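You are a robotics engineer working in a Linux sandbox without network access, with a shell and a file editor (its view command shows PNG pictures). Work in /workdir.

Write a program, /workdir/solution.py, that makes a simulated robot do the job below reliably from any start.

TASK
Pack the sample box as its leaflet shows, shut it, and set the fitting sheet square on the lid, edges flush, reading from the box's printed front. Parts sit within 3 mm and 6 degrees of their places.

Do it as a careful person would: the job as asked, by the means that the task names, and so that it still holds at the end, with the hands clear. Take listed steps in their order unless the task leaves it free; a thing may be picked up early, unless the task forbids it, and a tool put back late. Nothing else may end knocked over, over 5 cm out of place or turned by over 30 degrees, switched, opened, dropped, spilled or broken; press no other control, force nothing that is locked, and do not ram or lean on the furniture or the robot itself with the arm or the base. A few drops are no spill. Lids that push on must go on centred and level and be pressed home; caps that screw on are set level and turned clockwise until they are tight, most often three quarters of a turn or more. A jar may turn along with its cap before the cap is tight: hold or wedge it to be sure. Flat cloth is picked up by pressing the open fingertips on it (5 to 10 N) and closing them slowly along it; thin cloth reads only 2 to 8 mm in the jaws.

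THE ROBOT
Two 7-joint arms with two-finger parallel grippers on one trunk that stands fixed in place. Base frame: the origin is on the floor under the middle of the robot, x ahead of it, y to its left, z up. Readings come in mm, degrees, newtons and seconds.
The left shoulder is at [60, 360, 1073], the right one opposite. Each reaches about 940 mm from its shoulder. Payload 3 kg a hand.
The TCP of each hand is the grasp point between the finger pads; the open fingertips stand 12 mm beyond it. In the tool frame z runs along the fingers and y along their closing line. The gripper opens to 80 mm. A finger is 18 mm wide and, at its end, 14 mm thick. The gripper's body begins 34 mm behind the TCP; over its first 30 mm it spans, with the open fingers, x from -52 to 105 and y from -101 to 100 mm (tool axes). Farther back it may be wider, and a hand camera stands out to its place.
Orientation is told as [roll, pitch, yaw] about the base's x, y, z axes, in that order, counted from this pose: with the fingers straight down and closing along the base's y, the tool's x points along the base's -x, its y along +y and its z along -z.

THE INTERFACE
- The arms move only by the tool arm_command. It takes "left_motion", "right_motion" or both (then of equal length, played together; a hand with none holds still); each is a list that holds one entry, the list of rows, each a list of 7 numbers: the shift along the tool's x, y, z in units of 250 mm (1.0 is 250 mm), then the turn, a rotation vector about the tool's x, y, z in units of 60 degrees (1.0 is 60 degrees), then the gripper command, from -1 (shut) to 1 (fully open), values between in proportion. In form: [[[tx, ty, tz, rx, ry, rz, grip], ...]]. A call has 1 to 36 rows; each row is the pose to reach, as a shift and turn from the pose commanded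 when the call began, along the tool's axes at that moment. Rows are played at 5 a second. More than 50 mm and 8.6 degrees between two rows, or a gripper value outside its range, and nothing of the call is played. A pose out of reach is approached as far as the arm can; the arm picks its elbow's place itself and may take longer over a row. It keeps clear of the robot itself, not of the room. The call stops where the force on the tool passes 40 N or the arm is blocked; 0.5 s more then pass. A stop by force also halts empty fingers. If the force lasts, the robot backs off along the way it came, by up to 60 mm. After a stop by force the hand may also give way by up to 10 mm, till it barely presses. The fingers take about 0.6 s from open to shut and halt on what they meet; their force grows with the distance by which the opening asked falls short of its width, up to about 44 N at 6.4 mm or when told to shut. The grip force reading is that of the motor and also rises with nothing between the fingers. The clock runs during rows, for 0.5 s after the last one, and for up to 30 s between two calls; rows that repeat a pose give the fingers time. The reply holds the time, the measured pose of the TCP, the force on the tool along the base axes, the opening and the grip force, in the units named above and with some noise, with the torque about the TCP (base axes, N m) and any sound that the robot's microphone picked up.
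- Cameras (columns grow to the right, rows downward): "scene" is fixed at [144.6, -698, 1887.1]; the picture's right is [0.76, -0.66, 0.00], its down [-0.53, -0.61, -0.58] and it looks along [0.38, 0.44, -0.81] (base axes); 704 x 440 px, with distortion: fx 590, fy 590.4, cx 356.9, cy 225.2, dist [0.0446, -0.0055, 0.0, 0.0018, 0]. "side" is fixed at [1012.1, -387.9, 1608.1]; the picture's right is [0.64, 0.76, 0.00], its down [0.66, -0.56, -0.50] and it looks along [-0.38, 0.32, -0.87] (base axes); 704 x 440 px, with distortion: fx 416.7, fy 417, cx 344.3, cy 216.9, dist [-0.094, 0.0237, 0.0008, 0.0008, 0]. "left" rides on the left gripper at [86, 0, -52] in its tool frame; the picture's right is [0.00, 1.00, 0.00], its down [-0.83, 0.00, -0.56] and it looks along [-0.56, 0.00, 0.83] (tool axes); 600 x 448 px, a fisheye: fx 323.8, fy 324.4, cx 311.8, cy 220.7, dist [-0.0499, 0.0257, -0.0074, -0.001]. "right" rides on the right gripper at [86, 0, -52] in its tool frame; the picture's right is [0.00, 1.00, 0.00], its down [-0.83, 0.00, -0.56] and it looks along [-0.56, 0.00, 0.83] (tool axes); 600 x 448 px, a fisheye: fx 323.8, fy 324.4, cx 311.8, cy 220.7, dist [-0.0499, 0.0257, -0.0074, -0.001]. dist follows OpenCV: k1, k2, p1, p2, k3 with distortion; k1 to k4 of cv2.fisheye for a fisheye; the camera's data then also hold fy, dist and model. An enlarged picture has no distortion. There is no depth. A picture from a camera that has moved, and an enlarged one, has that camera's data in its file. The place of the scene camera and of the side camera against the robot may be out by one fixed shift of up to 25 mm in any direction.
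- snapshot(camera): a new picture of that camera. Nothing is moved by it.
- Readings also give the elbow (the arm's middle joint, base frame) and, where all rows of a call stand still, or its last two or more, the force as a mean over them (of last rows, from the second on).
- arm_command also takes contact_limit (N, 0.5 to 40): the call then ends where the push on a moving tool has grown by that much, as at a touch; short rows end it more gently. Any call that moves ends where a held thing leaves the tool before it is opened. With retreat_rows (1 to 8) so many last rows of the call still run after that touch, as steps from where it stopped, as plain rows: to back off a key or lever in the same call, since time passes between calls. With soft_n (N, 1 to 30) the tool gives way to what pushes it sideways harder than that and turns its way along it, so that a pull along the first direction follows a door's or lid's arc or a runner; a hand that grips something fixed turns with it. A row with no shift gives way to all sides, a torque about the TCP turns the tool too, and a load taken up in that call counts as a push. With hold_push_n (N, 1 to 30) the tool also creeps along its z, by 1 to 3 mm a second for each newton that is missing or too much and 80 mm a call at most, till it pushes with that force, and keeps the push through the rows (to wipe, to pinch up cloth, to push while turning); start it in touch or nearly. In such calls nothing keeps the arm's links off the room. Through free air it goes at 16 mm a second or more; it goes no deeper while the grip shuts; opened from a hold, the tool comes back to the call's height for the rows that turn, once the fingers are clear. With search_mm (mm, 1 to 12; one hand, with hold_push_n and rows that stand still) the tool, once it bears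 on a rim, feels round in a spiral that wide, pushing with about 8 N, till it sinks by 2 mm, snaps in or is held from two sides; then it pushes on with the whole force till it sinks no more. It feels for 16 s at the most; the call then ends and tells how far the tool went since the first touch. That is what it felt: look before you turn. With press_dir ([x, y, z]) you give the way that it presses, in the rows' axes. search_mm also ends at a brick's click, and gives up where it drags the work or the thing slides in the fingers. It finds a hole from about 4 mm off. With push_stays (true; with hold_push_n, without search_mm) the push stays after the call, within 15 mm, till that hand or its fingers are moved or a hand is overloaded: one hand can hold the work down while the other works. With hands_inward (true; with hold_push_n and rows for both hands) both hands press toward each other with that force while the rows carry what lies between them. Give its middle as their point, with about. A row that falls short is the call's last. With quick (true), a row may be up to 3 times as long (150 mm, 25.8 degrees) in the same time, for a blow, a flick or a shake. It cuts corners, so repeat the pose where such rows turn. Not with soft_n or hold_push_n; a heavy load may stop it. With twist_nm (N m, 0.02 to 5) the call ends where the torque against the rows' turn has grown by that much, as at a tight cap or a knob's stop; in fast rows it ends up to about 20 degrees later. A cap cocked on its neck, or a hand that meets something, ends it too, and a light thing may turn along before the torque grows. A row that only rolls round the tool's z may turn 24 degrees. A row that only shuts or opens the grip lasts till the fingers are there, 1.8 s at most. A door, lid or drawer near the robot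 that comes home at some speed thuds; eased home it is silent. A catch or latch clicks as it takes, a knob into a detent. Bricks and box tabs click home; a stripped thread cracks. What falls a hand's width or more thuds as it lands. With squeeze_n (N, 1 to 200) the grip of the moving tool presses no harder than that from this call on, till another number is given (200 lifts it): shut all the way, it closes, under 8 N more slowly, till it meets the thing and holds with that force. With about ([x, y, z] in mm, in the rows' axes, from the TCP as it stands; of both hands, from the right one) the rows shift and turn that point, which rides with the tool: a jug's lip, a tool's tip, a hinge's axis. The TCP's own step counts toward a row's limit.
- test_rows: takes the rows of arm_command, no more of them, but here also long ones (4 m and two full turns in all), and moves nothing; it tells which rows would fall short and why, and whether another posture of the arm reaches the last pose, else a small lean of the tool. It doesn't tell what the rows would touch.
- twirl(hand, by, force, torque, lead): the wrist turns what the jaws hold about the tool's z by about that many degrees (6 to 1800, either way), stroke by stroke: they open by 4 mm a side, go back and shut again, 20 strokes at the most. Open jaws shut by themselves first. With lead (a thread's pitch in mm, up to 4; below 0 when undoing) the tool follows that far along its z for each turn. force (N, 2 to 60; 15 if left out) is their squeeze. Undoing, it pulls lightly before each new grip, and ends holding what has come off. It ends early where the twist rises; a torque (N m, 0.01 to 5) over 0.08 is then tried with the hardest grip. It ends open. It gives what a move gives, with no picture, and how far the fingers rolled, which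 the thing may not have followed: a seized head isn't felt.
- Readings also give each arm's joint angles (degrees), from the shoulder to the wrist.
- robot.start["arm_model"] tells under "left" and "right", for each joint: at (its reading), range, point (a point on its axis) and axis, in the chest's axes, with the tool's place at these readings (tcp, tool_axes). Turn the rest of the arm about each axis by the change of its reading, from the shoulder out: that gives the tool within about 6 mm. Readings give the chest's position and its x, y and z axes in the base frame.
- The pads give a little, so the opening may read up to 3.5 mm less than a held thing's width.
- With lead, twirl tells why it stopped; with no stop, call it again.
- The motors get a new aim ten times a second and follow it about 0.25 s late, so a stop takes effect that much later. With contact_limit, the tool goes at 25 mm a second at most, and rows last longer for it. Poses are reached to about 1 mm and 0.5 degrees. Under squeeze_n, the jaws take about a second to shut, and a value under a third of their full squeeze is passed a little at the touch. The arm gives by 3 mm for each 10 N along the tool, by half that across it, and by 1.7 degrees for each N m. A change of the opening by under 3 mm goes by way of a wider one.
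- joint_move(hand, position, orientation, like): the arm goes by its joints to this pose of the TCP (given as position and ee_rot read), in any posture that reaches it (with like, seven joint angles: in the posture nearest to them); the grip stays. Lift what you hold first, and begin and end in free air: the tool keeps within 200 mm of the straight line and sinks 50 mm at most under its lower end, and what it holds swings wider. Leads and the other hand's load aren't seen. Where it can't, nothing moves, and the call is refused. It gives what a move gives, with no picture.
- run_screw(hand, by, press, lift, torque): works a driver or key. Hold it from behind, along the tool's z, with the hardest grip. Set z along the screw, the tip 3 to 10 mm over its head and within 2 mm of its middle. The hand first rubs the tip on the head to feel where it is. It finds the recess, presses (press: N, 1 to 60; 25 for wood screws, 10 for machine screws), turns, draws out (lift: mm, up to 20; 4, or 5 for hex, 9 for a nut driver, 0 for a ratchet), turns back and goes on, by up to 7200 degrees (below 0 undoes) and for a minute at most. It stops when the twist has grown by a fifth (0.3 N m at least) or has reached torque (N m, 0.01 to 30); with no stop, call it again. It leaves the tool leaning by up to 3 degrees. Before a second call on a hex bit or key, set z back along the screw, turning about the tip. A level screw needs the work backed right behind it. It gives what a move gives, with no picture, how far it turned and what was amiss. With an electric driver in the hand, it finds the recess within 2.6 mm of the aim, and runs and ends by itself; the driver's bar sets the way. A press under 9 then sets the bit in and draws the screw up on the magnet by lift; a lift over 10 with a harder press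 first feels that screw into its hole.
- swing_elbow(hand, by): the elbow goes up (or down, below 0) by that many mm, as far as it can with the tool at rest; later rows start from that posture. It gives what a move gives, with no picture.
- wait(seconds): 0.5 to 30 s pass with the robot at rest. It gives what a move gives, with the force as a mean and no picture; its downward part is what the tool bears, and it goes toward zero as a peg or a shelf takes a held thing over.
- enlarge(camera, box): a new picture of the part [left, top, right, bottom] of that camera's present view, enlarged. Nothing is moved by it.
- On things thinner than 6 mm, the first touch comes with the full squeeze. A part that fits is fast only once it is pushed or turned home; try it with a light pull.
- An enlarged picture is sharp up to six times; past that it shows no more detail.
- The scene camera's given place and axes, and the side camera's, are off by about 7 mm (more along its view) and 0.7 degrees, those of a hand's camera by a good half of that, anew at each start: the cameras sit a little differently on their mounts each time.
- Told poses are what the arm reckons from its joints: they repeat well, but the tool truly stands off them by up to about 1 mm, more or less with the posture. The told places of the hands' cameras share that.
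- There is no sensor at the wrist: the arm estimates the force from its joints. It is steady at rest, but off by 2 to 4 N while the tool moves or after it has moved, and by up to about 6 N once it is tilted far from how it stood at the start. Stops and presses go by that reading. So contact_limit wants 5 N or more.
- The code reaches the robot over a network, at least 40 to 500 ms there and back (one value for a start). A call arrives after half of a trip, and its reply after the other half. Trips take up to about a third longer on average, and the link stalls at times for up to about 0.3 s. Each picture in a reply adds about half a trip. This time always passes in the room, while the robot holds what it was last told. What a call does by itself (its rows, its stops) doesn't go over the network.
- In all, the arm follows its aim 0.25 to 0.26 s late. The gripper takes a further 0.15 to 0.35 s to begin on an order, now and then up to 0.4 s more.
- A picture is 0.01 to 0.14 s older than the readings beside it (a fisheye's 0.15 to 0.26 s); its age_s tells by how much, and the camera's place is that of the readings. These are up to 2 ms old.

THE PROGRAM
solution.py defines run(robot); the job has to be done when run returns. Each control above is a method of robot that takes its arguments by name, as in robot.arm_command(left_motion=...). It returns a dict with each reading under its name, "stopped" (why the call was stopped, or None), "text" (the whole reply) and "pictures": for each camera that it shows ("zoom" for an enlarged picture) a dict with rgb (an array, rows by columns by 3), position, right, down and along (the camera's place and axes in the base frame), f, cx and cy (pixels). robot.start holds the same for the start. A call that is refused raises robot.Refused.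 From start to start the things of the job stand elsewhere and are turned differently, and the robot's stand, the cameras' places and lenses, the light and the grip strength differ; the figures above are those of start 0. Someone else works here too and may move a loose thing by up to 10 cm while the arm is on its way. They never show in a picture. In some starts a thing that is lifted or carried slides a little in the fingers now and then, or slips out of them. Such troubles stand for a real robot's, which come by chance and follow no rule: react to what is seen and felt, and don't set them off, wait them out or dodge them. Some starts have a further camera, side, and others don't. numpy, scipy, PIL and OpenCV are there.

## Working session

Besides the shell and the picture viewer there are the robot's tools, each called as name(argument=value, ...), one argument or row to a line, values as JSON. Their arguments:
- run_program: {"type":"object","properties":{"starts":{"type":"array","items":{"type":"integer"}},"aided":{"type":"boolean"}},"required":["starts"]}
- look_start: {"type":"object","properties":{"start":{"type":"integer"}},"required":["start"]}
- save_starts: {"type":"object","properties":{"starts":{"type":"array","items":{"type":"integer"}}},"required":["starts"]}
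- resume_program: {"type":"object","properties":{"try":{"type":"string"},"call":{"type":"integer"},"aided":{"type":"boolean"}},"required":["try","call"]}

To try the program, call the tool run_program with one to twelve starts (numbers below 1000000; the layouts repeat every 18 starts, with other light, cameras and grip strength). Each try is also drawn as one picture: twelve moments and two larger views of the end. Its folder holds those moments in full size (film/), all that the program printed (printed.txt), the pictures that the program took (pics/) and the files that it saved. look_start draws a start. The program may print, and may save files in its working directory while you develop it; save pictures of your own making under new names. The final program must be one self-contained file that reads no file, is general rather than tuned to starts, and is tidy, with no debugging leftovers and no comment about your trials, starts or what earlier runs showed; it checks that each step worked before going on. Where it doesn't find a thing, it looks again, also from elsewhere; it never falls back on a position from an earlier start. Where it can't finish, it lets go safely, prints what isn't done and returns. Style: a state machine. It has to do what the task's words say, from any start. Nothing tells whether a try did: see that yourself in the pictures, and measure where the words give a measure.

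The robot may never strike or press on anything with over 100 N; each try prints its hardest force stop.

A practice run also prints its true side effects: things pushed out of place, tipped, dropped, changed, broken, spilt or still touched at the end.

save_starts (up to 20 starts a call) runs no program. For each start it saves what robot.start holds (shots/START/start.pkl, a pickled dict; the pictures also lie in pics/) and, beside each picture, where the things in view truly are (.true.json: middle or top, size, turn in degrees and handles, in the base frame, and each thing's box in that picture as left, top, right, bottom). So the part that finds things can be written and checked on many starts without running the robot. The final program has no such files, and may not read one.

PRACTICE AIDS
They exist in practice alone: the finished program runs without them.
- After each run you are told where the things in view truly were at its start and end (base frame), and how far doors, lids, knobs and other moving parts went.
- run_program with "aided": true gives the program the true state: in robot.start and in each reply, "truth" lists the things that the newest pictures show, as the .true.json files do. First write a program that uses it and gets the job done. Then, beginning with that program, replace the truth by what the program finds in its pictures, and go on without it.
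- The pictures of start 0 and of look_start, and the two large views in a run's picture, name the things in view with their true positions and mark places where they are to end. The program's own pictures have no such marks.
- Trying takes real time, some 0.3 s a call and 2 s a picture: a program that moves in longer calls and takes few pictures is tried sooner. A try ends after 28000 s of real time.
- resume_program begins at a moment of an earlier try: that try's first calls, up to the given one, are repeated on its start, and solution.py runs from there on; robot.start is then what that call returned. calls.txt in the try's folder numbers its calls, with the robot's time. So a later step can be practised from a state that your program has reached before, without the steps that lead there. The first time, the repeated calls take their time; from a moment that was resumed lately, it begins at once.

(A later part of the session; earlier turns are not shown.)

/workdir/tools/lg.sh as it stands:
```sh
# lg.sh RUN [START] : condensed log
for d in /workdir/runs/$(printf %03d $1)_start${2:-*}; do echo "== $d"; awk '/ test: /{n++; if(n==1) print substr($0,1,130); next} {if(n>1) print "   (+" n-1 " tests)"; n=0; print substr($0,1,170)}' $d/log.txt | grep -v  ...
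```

```bash
cd /workdir; sh tools/lg.sh 32 | head -60
```

```text
== /workdir/runs/032_start8

 | v022 sheet [-217.99 66.45 -25.03] [ 0 0 87.43] ~#22 pick rail r ~#27 close_on 100 [0 0 0]
#39 dropped  | doubt rail [ 761 -304 740] truth ([776, -327, 740], 33, 180) | settle rail [ 776 -327 740] z [ 0 -0 -1] turns 2 truth ([776, -327, 740], 33, 180) ~#53 pick rail r ~#56 close_on 33 [-0 -0 -0]
#64 set_aside rail r | parking [ 120 -285 10] [179.86 -7.16 -0 ] ((2), ([-0.01, 2.06, -0 ])) | doubt rail [ 777 -300 740] truth ([775, -300, 740], 3, 180) | settle rail [ 775 -300 740] z [ 0 -0 -1] turns 2 truth ([775, -300, 740], 3, 180) ~#84 pick rail r ~#87 close_on 3 [-0 -0 0]
#95 set_aside rail r | parking [ 120 -285 10] [179.91 -5.7 -0 ] ((3), ([-0.03, 0.64, 0 ])) | doubt rail [ 777 -300 740] truth ([777, -299, 740], 4, 180) | settle rail [ 776 -299 740] z [ 0 -0 -1] turns 2 truth ([777, -299, 740], 4, 180) ~#115 pick rail r ~#118 close_on 4 [-0 0 0]
#126 set_aside rail r | parking [ 120 -285 10] [179.91 -5.74 -0 ] ((3), ([ 0.08, 0.28, -0 ])) | doubt rail [ 777 -299 740] truth ([777, -299, 740], 4, 180) | settle rail [ 776 -300 740] z [ 0 -0 -1] turns 2 truth ([777, -299, 740], 4, 180) ~#146 pick rail r ~#149 close_on 4 [-0 -0 -0]
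#157 set_aside rail r | parking [ 120 -285 10] [179.9 -6.09 -0 ] ((3), ([ 0.07, 0.68, -0 ])) | doubt rail [ 777 -299 740] truth ([778, -299, 740], 3, 180) | settle rail [ 777 -299 740] z [ 0 -0 -1] turns 2 truth ([778, -299, 740], 3, 180) ~#177 pick rail r ~#180 close_on 4 [-0 -0 -0]
#188 set_aside rail r | parking [ 120 -285 10] [179.9 -6.04 -0 ] ((3), ([ 0.01, 2.27, -0 ])) | doubt rail [ 777 -299 740] truth ([775, -300, 740], 4, 180) | settle rail [ 774 -300 740] z [ 0 -0 -1] turns 2 truth ([775, -300, 740], 4, 180) ~#208 pick rail r ~#211 close_on 4 [-0 0 0]
#219 set_aside rail r | parking [ 120 -285 10] [179.9 -5.96 -0 ] ((3), ([ 0.03, 2.17, -0 ])) | doubt rail [ 777 -299 740] truth ([776, -299, 740], 4, 180) | settle rail [ 775 -299 740] z [ 0 -0 -1] turns 2 truth ([776, -299, 740], 4, 180) ~#239 pick rail r ~#242 close_on 4 [-0 0 0]
#250 set_aside rail r | parking [ 120 -285 10] [179.92 -5.37 -0 ] ((3), ([ 0.1 , 0.26, -0 ])) | doubt rail [ 777 -299 740] truth ([778, -299, 740], 4, 180) | settle rail [ 777 -299 740] z [ 0 -0 -1] turns 2 truth ([778, -299, 740], 4, 180) ~#270 pick rail r ~#273 close_on 4 [-0 0 0]
#281 set_aside rail r | parking [ 150 -240 10] [130.5 123.97 0 ] ((94), ([ 0.06, 2.18, -0 ])) | doubt rail [ 801 -251 740] truth ([801, -253, 742], 94, 178) | settle rail [ 800 -253 740] z [ 0 0 -1] turns 2 truth ([801, -253, 742], 94, 178) ~#301 pick rail r ~#304 close_on -85 [ 0 42 -0]
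#312 set_aside rail r | parking [ 150 -285 70] [ 48.71 80.12 -48.71] ((-55), ([ 0.34, -33.84, 0 ]))
#315 set_aside rail r | parking [ 150 -270 70] [ 48.8 80.08 -48.8 ] ((-55), ([ 0.12, -28.49, 0 ])) | doubt rail [ 805 -281 800] truth ([808, -284, 800], 125, 90) | settle rail [ 807 -284 800] z [ 0.57 -0.82 0 ] turns 1 truth ([808, -284, 800], 125, 90) ~#335 pick rail r ~#338 close_on 126 [ -0 -24 0]
#346 set_aside rail r | parking [ 150 -210 10] [ 0 0 88.12] ((-84), ([-0.18, 54.56, -0 ])) | doubt rail [ 797 -221 740] truth ([799, -221, 740], 96, 0) | settle rail [ 799 -221 740] z [0 0 1] turns 0 truth ([799, -221, 740], 96, 0) ~#366 pick rail r ~#369 close_on 96 [-0 0 -0] ~#377 pack rail r ~#389 pick small block r ~#393 close_on 87 [0 0 0]
#405 dropped  | doubt small block [ 594 -238 740] truth ([604, -181, 743], -42, 90) | settle small block [ 604 -181 743] z [0.66 0.75 0 ] turns 1 truth ([604, -181, 743], -42, 90) ~#415 pick small block r ~#419 close_on 123 [-0 0 -0]
#427 set_aside small block r | parking [-135 -60 13] [71.18 66.24 66.24] ((93), ([ 0.12, 0.49, -0 ])) | doubt small block [ 497 -108 743] truth ([497, -108, 743], -87, 90) | settle small block [ 497 -109 743] z [1 0.05 0 ] turns 1 truth ([497, -108, 743], -87, 90) ~#443 pick small block r ~#446 close_on -177 [-0 -6 -0]
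#454 set_aside small block r | parking [-105 180 10] [ 0 0 55.69] ((152), ([-0.03, 54.3 , 0 ])) | doubt small block [496 134 740] truth ([492, 135, 740], -117, 0) | settle small block [492 136 740] z [0 0 1] turns 0 truth ([492, 135, 740], -117, 0) ~#464 pick small block r ~#467 close_on 63 [0 8 0] ~#475 pack small block r ~#487 pick medium block r ~#490 close_on 95 [ 0 -0 -0]
#502 dropped  | doubt medium block [ 521 -313 742] truth ([527, -329, 741], 46, 0) | settle medium block [ 527 -328 742] z [0 0 1] turns 0 truth ([527, -329, 741], 46, 0) ~#506 pick medium block r ~#509 close_on 46 [-0 16 -0] ~#517 pack medium block r ~#529 pick large block r ~#532 close_on 114 [ 0 -0 -0]
#544 dropped  | doubt large block [ 723 -263 743] truth ([691, -226, 752], -155, 90) | settle large block [ 691 -225 752] z [-0.43 0.9 -0 ] turns 1 truth ([691, -226, 752], -155, 90) ~#558 pick large block r ~#562 close_on 116 [ 0 36 -0]
#570 set_aside large block r | parking [ 45 -210 13] [ 0 0 17.8] ((115), ([ -0.01, -26.12, 0 ])) | #574 STOP in row 9 (right hand): the force on the tool changed by as much as  | #574 short right [3.52 0.23] joints [-23.8, 56.9, 33.5, 92.1, -5.7, 48.6, -111.9] F [0.4, -0.4, -2.4] w 62 | doubt large block [ 694 -234 742] truth ([694, -232, 743], -155, 0) | settle large block [ 694 -231 743] z [0 0 1] turns 0 truth ([694, -232, 743], -155, 0) ~#580 pick large block r ~#583 close_on 25 [ 0 -0 -0] ~#591 pack large block r ~#603 pick white pot r ~#606 close_on -68 [-0 -0 0]
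#618 dropped  | doubt white pot [ 616 -306 743] truth ([608, -267, 743], -157, 90) | settle white pot [ 609 -268 743] z [-0.39 0.92 0 ] turns 1 truth ([608, -267, 743], -157, 90) ~#632 pick orange pack r ~#635 close_on 6 [-0 -0 0] ~#647 dropped  | doubt orange pack [ 549 -267 742] truth ([549, -262, 742], 137, 0) | settle orange pack [ 549 -261 742] z [0 0 1] turns 0 truth ([549, -262, 742], 137, 0) ~#651 pick white pot r ~#654 close_on 114 [ 5 24 -0]
#662 set_aside white pot r | parking [ -30 -255 13] [-58.66 75.45 58.66] ((83), ([ 2.51, 23.78, 0 ])) | doubt white pot [ 625 -288 742] truth ([636, -290, 743], 175, 90) | settle white pot [ 636 -291 742] z [0.09 1 0 ] turns 1 truth ([636, -290, 743], 175, 90) ~#682 pick white pot r ~#685 close_on 85 [-0 42 -0]
#693 set_aside white pot r | parking [ -15 -240 13] [ 0 0 77.56] ((84), ([ 0.05, -29.3 , -0 ])) | doubt white pot [ 638 -271 742] truth ([637, -279, 743], -150, 0) | settle white pot [ 636 -278 743] z [0 0 1] turns 0 truth ([637, -279, 743], -150, 0) ~#703 pick white pot r ~#706 close_on 60 [-0 -0 0] ~#714 pack white pot r ~#726 pick orange pack r ~#730 close_on 47 [ 0 -0 -0] ~#738 pack orange pack r ~#750 pick yellow pot r ~#753 close_on 67 [0 0 0]
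#765 dropped  | doubt yellow pot [ 520 -223 744] truth ([513, -205, 746], -123, 90) | settle yellow pot [ 514 -206 746] z [-0.84 0.54 0 ] turns 1 truth ([513, -205, 746], -123, 90) ~#779 pick yellow pot r ~#782 close_on -33 [ 0 -18 -0]
#790 set_aside yellow pot r | parking [-135 -150 16] [ -8.06 -89.74 -8.06] ((-3), ([ 0.01, -17.79, 0 ])) | doubt yellow pot [ 508 -197 745] truth ([509, -197, 746], -93, 90) | settle yellow pot [ 509 -197 746] z [-1 0.03 0 ] turns 1 truth ([509, -197, 746], -93, 90) ~#800 pick yellow pot r ~#803 close_on -3 [ 0 -18 0]
#811 set_aside yellow pot r | parking [-135 -150 14] [ 0 0 -69.99] ((-62), ([-0 , 54.31, -0 ]))
#814 set_aside yellow pot r | parking [-135 -150 14] [ 0 0 -69.7] ((-62), ([-0.02, 56.64, -0 ])) | doubt yellow pot [ 508 -197 743] truth ([510, -199, 744], -162, 0) | settle yellow pot [ 508 -198 743] z [0 0 1] turns 0 truth ([510, -199, 744], -162, 0) ~#825 pick yellow pot r ~#828 close_on 58 [-0 0 0] ~#836 pack yellow pot r |Not done: shut the lid, set the sheet on the lid |calls 850 time 2149.2 cpu 1648
```

```bash
cd /workdir; sed -n '/^#782/,/^#800/p' runs/032_start8/log.txt | cut -c1-200 | head -30; grep -n "^79[0-5] \|^78[89] " runs/032_start8/calls.txt
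```

```text
#782 t=2030 close_on  -33 [  0. -18.  -0.] jaws 41.0 out [0. 0. 1.]
   grip 30.7
   v790 held w 30.7 d [ 0.95 -0.08  0.27] [ 0.01 -0.21  0.  ] in box [-220.06   84.82   12.36] [-98.36 -45.39 -97.15]
#790 t=2040 set_aside yellow pot r
   parking [-135. -150.   16.] [ -8.06 -89.74  -8.06] (np.float64(-3.072677479583707), array([  0.01, -17.79,   0.  ]))
   v793 no box
   v793 held w 30.7 d [-0.01 -0.03  0.05] [ 0.01 -0.08  0.  ] 
   doubt yellow pot [ 508. -197.  745.] truth ([509.0, -197.0, 746.0], -93.0, 90)
#797 t=2068 examine 
   settle yellow pot [ 509. -197.  746.] z [-1.    0.03  0.  ] turns 1 truth ([509.0, -197.0, 746.0], -93.0, 90)
#800 t=2070 pick yellow pot r
788:788 2038.2 s arm_command
789:789 2040.0 s arm_command
790:790 2040.1 s snapshot
791:791 2057.8 s test_rows
792:792 2059.6 s arm_command
793:793 2059.8 s snapshot
794:794 2063.2 s arm_command
795:795 2064.6 s arm_command
```

```bash
cd /workdir; ls; wc -l src/*.py; cat mk.sh; cat src/10_base.py
```

```text
__pycache__
build.py
exp
mk.sh
pics
runs
shots
solution.py
src
start0
tools
   319 src/10_base.py
   345 src/20_things.py
   277 src/30_vision.py
   361 src/40_scene.py
   339 src/50_plan.py
   624 src/60_job.py
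  2265 total
cd /workdir
python3 - "$@" <<'P'
import sys,glob
parts=[open(f).read().strip('\n') for f in sorted(glob.glob('src/*.py'))]
open('build.py','w').write('\n\n\n'.join(parts)+'\n')
parts+=[open(f'exp/{n}.py').read().strip('\n') for n in sys.argv[1:]]
open('solution.py','w').write('\n\n\n'.join(parts)+'\n')
P
python3 -m py_compile solution.py
"""Pack the sample box as its leaflet shows, shut it and square the fitting sheet on its lid.

Lengths are in mm and angles in degrees. Poses are 4 x 4 matrices. The box's frame lies on the
table under the middle of the box, with x toward the hinge and y to the left of someone who faces
the printed front.
"""
from collections import Counter
from dataclasses import dataclass
from functools import lru_cache
from itertools import product

import cv2
import numpy as np
from scipy import ndimage
from scipy.linalg import block_diag
from scipy.spatial.transform import Rotation

HANDS = ("right", "left")
UP = np.array([0.0, 0.0, 1.0])


class Trouble(Exception):
    """A step that cannot be finished."""


# ---------------------------------------------------------------- geometry

def shift(x=0.0, y=0.0, z=0.0):
    pose = np.eye(4)
    pose[:3, 3] = x, y, z
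    return pose


def turn(x=0.0, y=0.0, z=0.0):
    """The rotation with this rotation vector."""
    pose = np.eye(4)
    pose[:3, :3] = cv2.Rodrigues(np.radians([x, y, z], dtype=float))[0]
    return pose


def inverse(pose):
    back = np.eye(4)
    back[:3, :3] = pose[:3, :3].T
    back[:3, 3] = -pose[:3, :3].T @ pose[:3, 3]
    return back


def place_of(pose):
    return pose[:3, 3]


def turn_of(pose):
    only = pose.copy()
    only[:3, 3] = 0
    return only


def rotvec(pose):
    return Rotation.from_matrix(pose[:3, :3]).as_rotvec(degrees=True)


def carry(pose, points):
    return np.asarray(points, float) @ pose[:3, :3].T + pose[:3, 3]


def nudge(step):
    """The small motion with these three shifts and three turns."""
    return shift(*step[:3]) @ turn(*step[3:6])


def gap(a, b):
    """The distance and the angle between two poses."""
    between = inverse(a) @ b
    return np.linalg.norm(place_of(between)), np.linalg.norm(rotvec(between))


def heading(pose):
    return np.degrees(np.arctan2(pose[1, 0], pose[0, 0]))


def tilt(pose):
    return np.degrees(np.arccos(np.clip(pose[2, 2], -1, 1)))


def levelled(pose):
    return shift(*place_of(pose)) @ turn(z=heading(pose))


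def wrap(angle, period=360.0):
    return (angle + period / 2) % period - period / 2


def unit(vectors):
    return vectors / np.maximum(np.linalg.norm(vectors, axis=-1, keepdims=True), 1e-9)


def sin(angle):
    return np.sin(np.radians(angle))


def cos(angle):
    return np.cos(np.radians(angle))


def cuboid(pose, x, y, z):
    """A cuboid, as its middle's pose and its half sizes, from its spans in the given frame."""
    spans = np.array([x, y, z], float)
    return pose @ shift(*spans.mean(1)), np.abs(spans[:, 1] - spans[:, 0]) / 2


def screened(eye, points, cuboids):
    """Which points have one of the cuboids between them and the eye."""
    rays = points.reshape(-1, 3) - eye
    ways, hidden = unit(rays), np.zeros(len(rays), bool)
    for pose, half in cuboids:
        toward = place_of(pose) - eye
        tangent = toward @ toward - half @ half
        near = ways @ toward > (np.sqrt(tangent) if tangent > 0 else -np.inf)
        start, way = -toward @ pose[:3, :3], rays[near] @ pose[:3, :3] + 1e-9
        low, high = (-half - start) / way, (half - start) / way
        enter, leave = np.minimum(low, high).max(1), np.maximum(low, high).min(1)
        hidden[near] |= (enter < leave) & (enter < 1) & (leave > 0)
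    return hidden.reshape(points.shape[:-1])


# ---------------------------------------------------------------- the arms

FINGERS_DOWN = np.diag([-1.0, 1.0, -1.0, 1.0])
TIP, FINGER_WIDTH = 12.0, 18.0
FULL_OPENING, WIDEST_GRASP = 80.0, 66.0
UPPER_ARM, LOWER_ARM, WRIST_BACK, WRIST_ASIDE = 327.0, 393.0, 207.0, 88.0
EASY_REACH, LONGEST_REACH = 690.0, 715.0
ROWS_A_CALL = 36


def tool_pose(place, yaw=0.0, pitch=0.0, roll=0.0):
    """The tool pointing down, pitched about its closing line, rolled, and yawed."""
    return shift(*place) @ turn(z=yaw) @ turn(x=roll) @ turn(y=pitch) @ FINGERS_DOWN


def yaw_of(pose):
    """How far the tool is turned about the upright, whichever way it leans."""
    return np.degrees(np.arctan2(-pose[1, 0] - pose[0, 1], pose[1, 1] - pose[0, 0]))


def yaw_and_lean(pose):
    """Splits the tool's turn into a yaw and the lean that is left in the yawed frame."""
    yaw = yaw_of(pose)
    return yaw, rotvec(turn(z=-yaw) @ pose @ FINGERS_DOWN)


class Arm:
    """One arm: its readings, its reach and its moves."""

    def __init__(self, robot, name):
        self.robot, self.name = robot, name
        self.side = 1 if name == "left" else -1
        self.read(robot.start)
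        self.jaws = self.opening
        self.shoulder = np.add(robot.start["chest position"], robot.start["arm_model"][name]["point"][0])
        self.mount = inverse(self.pose) @ camera_pose(robot.start["pictures"][name])

    def read(self, reply):
        pose = shift(*reply[self.name + "_position"])
        pose[:3, :3] = Rotation.from_euler("xyz", reply[self.name + "_ee_rot"], degrees=True).as_matrix()
        self.pose = pose @ FINGERS_DOWN
        self.opening, self.elbow = reply[self.name + "_gripper_width"], np.array(reply[self.name + "_elbow"])
        self.stopped = reply.get("stopped")

    def picture(self):
        picture = self.robot.snapshot(camera=self.name)["pictures"][self.name]
        self.pose = camera_pose(picture) @ inverse(self.mount)
        return View(picture, self.name, self.pose, self.opening)

    def enlarge(self, view, points):
        """Adds an enlarged picture of these points to the view that the camera still has."""
        pixels, size = view.pixels(points), np.array(view.rgb.shape[1::-1]) - 1
        middle, half = pixels.mean(0), max(np.ptp(pixels, axis=0).max() / 2 + 12, 55)
        if view.framed(middle):
            box = np.clip([middle - half, middle + half], 0, size).astype(int).ravel().tolist()
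            view.add_zoom(self.robot.enlarge(camera=self.name, box=box)["pictures"]["zoom"])

    def wrist(self, pose):
        """Where the wrist's middle lies when it faces the shoulder."""
        axis = pose[:3, 2]
        hub = place_of(pose) - WRIST_BACK * axis
        inward = self.shoulder - hub
        return hub + WRIST_ASIDE * unit(inward - axis * (inward @ axis))

    def stretch(self, pose):
        return np.linalg.norm(self.wrist(pose) - self.shoulder)

    def middle_yaw(self, pose):
        """The tool's yaw at this place with the last joint in the middle of its range."""
        out = self.wrist(pose) - self.shoulder
        return np.degrees(np.arctan2(out[1], out[0])) - 45 * self.side

    def wind(self, pose):
        """About how far the last joint stands from the middle of its range."""
        return wrap(yaw_of(pose) - self.middle_yaw(pose))

    def bend(self, pose):
        """How far to the left of the arm's own bearing a level hand points."""
        out, ahead = place_of(pose) - WRIST_BACK * pose[:3, 2] - self.shoulder, pose[:3, 2]
        return np.degrees(np.arctan2(np.cross(out, ahead)[2], out[:2] @ ahead[:2]))

    def flex(self, pose):
        """About how much more steeply than the forearm the tool points down."""
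        out, far = self.wrist(pose) - self.shoulder, self.stretch(pose)
        droop = np.arccos((LOWER_ARM ** 2 + far ** 2 - UPPER_ARM ** 2) / (2 * LOWER_ARM * far)) - np.arcsin(out[2] / far)
        return np.degrees(np.arctan2(-pose[2, 2], pose[:3, 2] @ unit(out * [1, 1, 0])) - droop) - 12

    def reaches(self, pose, wind=145.0):
        """Whether the arm gets to the pose with its joints well inside their ranges; a leaning tool leaves less choice."""
        if self.stretch(pose) > LONGEST_REACH or abs(self.wind(pose)) > wind:
            return False
        return pose[2, 2] < -cos(20) or self.flex(pose) > max(3, (abs(self.wind(pose)) - 100) * 1.2)

    def drawn_in(self, pose, *like):
        """The pose, brought toward the shoulder until it is in easy reach, or no farther off than those like it."""
        limit = max([EASY_REACH] + [self.stretch(other) for other in like])
        while self.stretch(pose) > limit + 0.1:
            pose = shift(*(self.stretch(pose) - limit) * unit(self.shoulder - self.wrist(pose)) * [1, 1, 0]) @ pose
        return pose

    def viewpoint(self, eye, yaw, slant):
        """The tool's pose with its camera at this place, or as near as the arm gets, looking down at this slant."""
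        pose = tool_pose((0, 0, 0), yaw, tilt(self.mount) - slant)
        return self.drawn_in(shift(*(eye - carry(pose, place_of(self.mount)))) @ pose)

    def line(self, start, end, step=45.0, swing=8.0):
        """Poses along a straight way; the yaw goes round the side that the last joint allows."""
        yaws = [self.middle_yaw(pose) + self.wind(pose) for pose in (start, end)]
        leans = [yaw_and_lean(pose)[1] for pose in (start, end)]
        if abs(wrap(yaws[1] - yaws[0])) < 25 or np.linalg.norm(leans, axis=1).max() > 58:
            yaws[1] = yaws[0] + wrap(yaws[1] - yaws[0])
        angle = np.hypot(yaws[1] - yaws[0], 1.3 * np.linalg.norm(leans[1] - leans[0]))
        count = int(max(gap(start, end)[0] / step, angle / swing)) + 1

        def between(share):
            place, yaw, lean = (first + (last - first) * share for first, last in ((place_of(start), place_of(end)), yaws, leans))
            pose = shift(*place) @ turn(z=yaw) @ turn(*lean) @ FINGERS_DOWN
            return self.drawn_in(pose, start, end) if angle > 25 else pose
        return [between(share) for share in np.arange(1, count + 1) / count]

    def way(self, stops, step=45.0, swing=8.0, dwell=0):
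        """Poses through all the stops, resting at each corner for so many rows."""
        poses, last = [], self.pose
        for stop in stops:
            poses += poses[-1:] * dwell + self.line(last, stop, step, swing)
            last = stop
        return poses

    def rows(self, poses, jaws):
        """Rows from the present pose; a turn is counted on past the half."""
        rows, last = [], np.zeros(3)
        for pose, width in zip(inverse(self.pose) @ np.array(poses), jaws):
            short = rotvec(pose)
            last = min((short, short - 360 * unit(short)), key=lambda way: np.linalg.norm(way - last))
            rows.append([*(place_of(pose) / 250).tolist(), *(last / 60).tolist(), float(np.clip(width / 40 - 1, -1, 1))])
        return rows

    def command(self, rows, **options):
        self.read(self.robot.arm_command(**{self.name + "_motion": [rows]}, **options))
        return not self.stopped

    def play(self, poses, jaws=None, **options):
        """Runs through the poses; tells whether the tool got to the last one."""
        steps = list(zip(poses, np.broadcast_to(self.jaws if jaws is None else jaws, len(poses))))
        steps.append(steps[-1])
        while steps:
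            batch = []
            while steps and len(batch) < ROWS_A_CALL:
                pose, self.jaws = steps[0]
                way = self.line(batch[-1][0] if batch else self.pose, pose, 49.0, 8.4)
                batch.append(steps.pop(0) if len(way) == 1 else (way[0], self.jaws))
            if not self.command(self.rows(*zip(*batch)), **options) or gap(self.pose, batch[-1][0])[0] > 150:
                return False
        distance, angle = gap(self.pose, poses[-1])
        return distance < 6 and angle < 3

    def move(self, *stops, jaws=None, step=45.0, swing=7.5, **options):
        return self.play(self.way(stops, step, swing, dwell=1), jaws, **options)

    def settle(self, pose, within=0.3, angle=0.15):
        """Takes up what a move has left over."""
        for _ in range(3):
            distance, off = gap(self.pose, pose)
            if distance < within and off < angle or not self.move(pose):
                return

    def grip(self, width, **options):
        self.jaws = width
        return self.command([[0.0] * 6 + [float(np.clip(width / 40 - 1, -1, 1))]] * 2, **options)

    def can_follow(self, stops):
        """Asks the robot whether the arm can go through these poses from where it is."""
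        poses = self.way(stops, 400.0, 40.0)[:ROWS_A_CALL]
        try:
            reply = self.robot.test_rows(**{self.name + "_motion": [self.rows(poses, [self.jaws] * len(poses))]})
        except self.robot.Refused:
            return False
        return "fall short" not in reply["text"]

    def take_posture(self, pose, joints):
        """Goes to a pose in free air, in the posture nearest to these joint angles."""
        orientation = Rotation.from_matrix((pose @ FINGERS_DOWN)[:3, :3]).as_euler("xyz", degrees=True)
        try:
            self.read(self.robot.joint_move(hand=self.name, position=place_of(pose).tolist(), orientation=orientation.tolist(), like=joints))
        except self.robot.Refused:
            self.move(pose)

    def raise_elbow(self):
        """Brings the elbow back over the line from the shoulder to the wrist, where the plans expect it."""
        if abs(unit(np.cross(UP, self.wrist(self.pose) - self.shoulder)) @ (self.elbow - self.shoulder)) > 70:
            self.read(self.robot.swing_elbow(hand=self.name, by=300))

    def rest(self, seconds=0.5):
        self.read(self.robot.wait(seconds=seconds))
```

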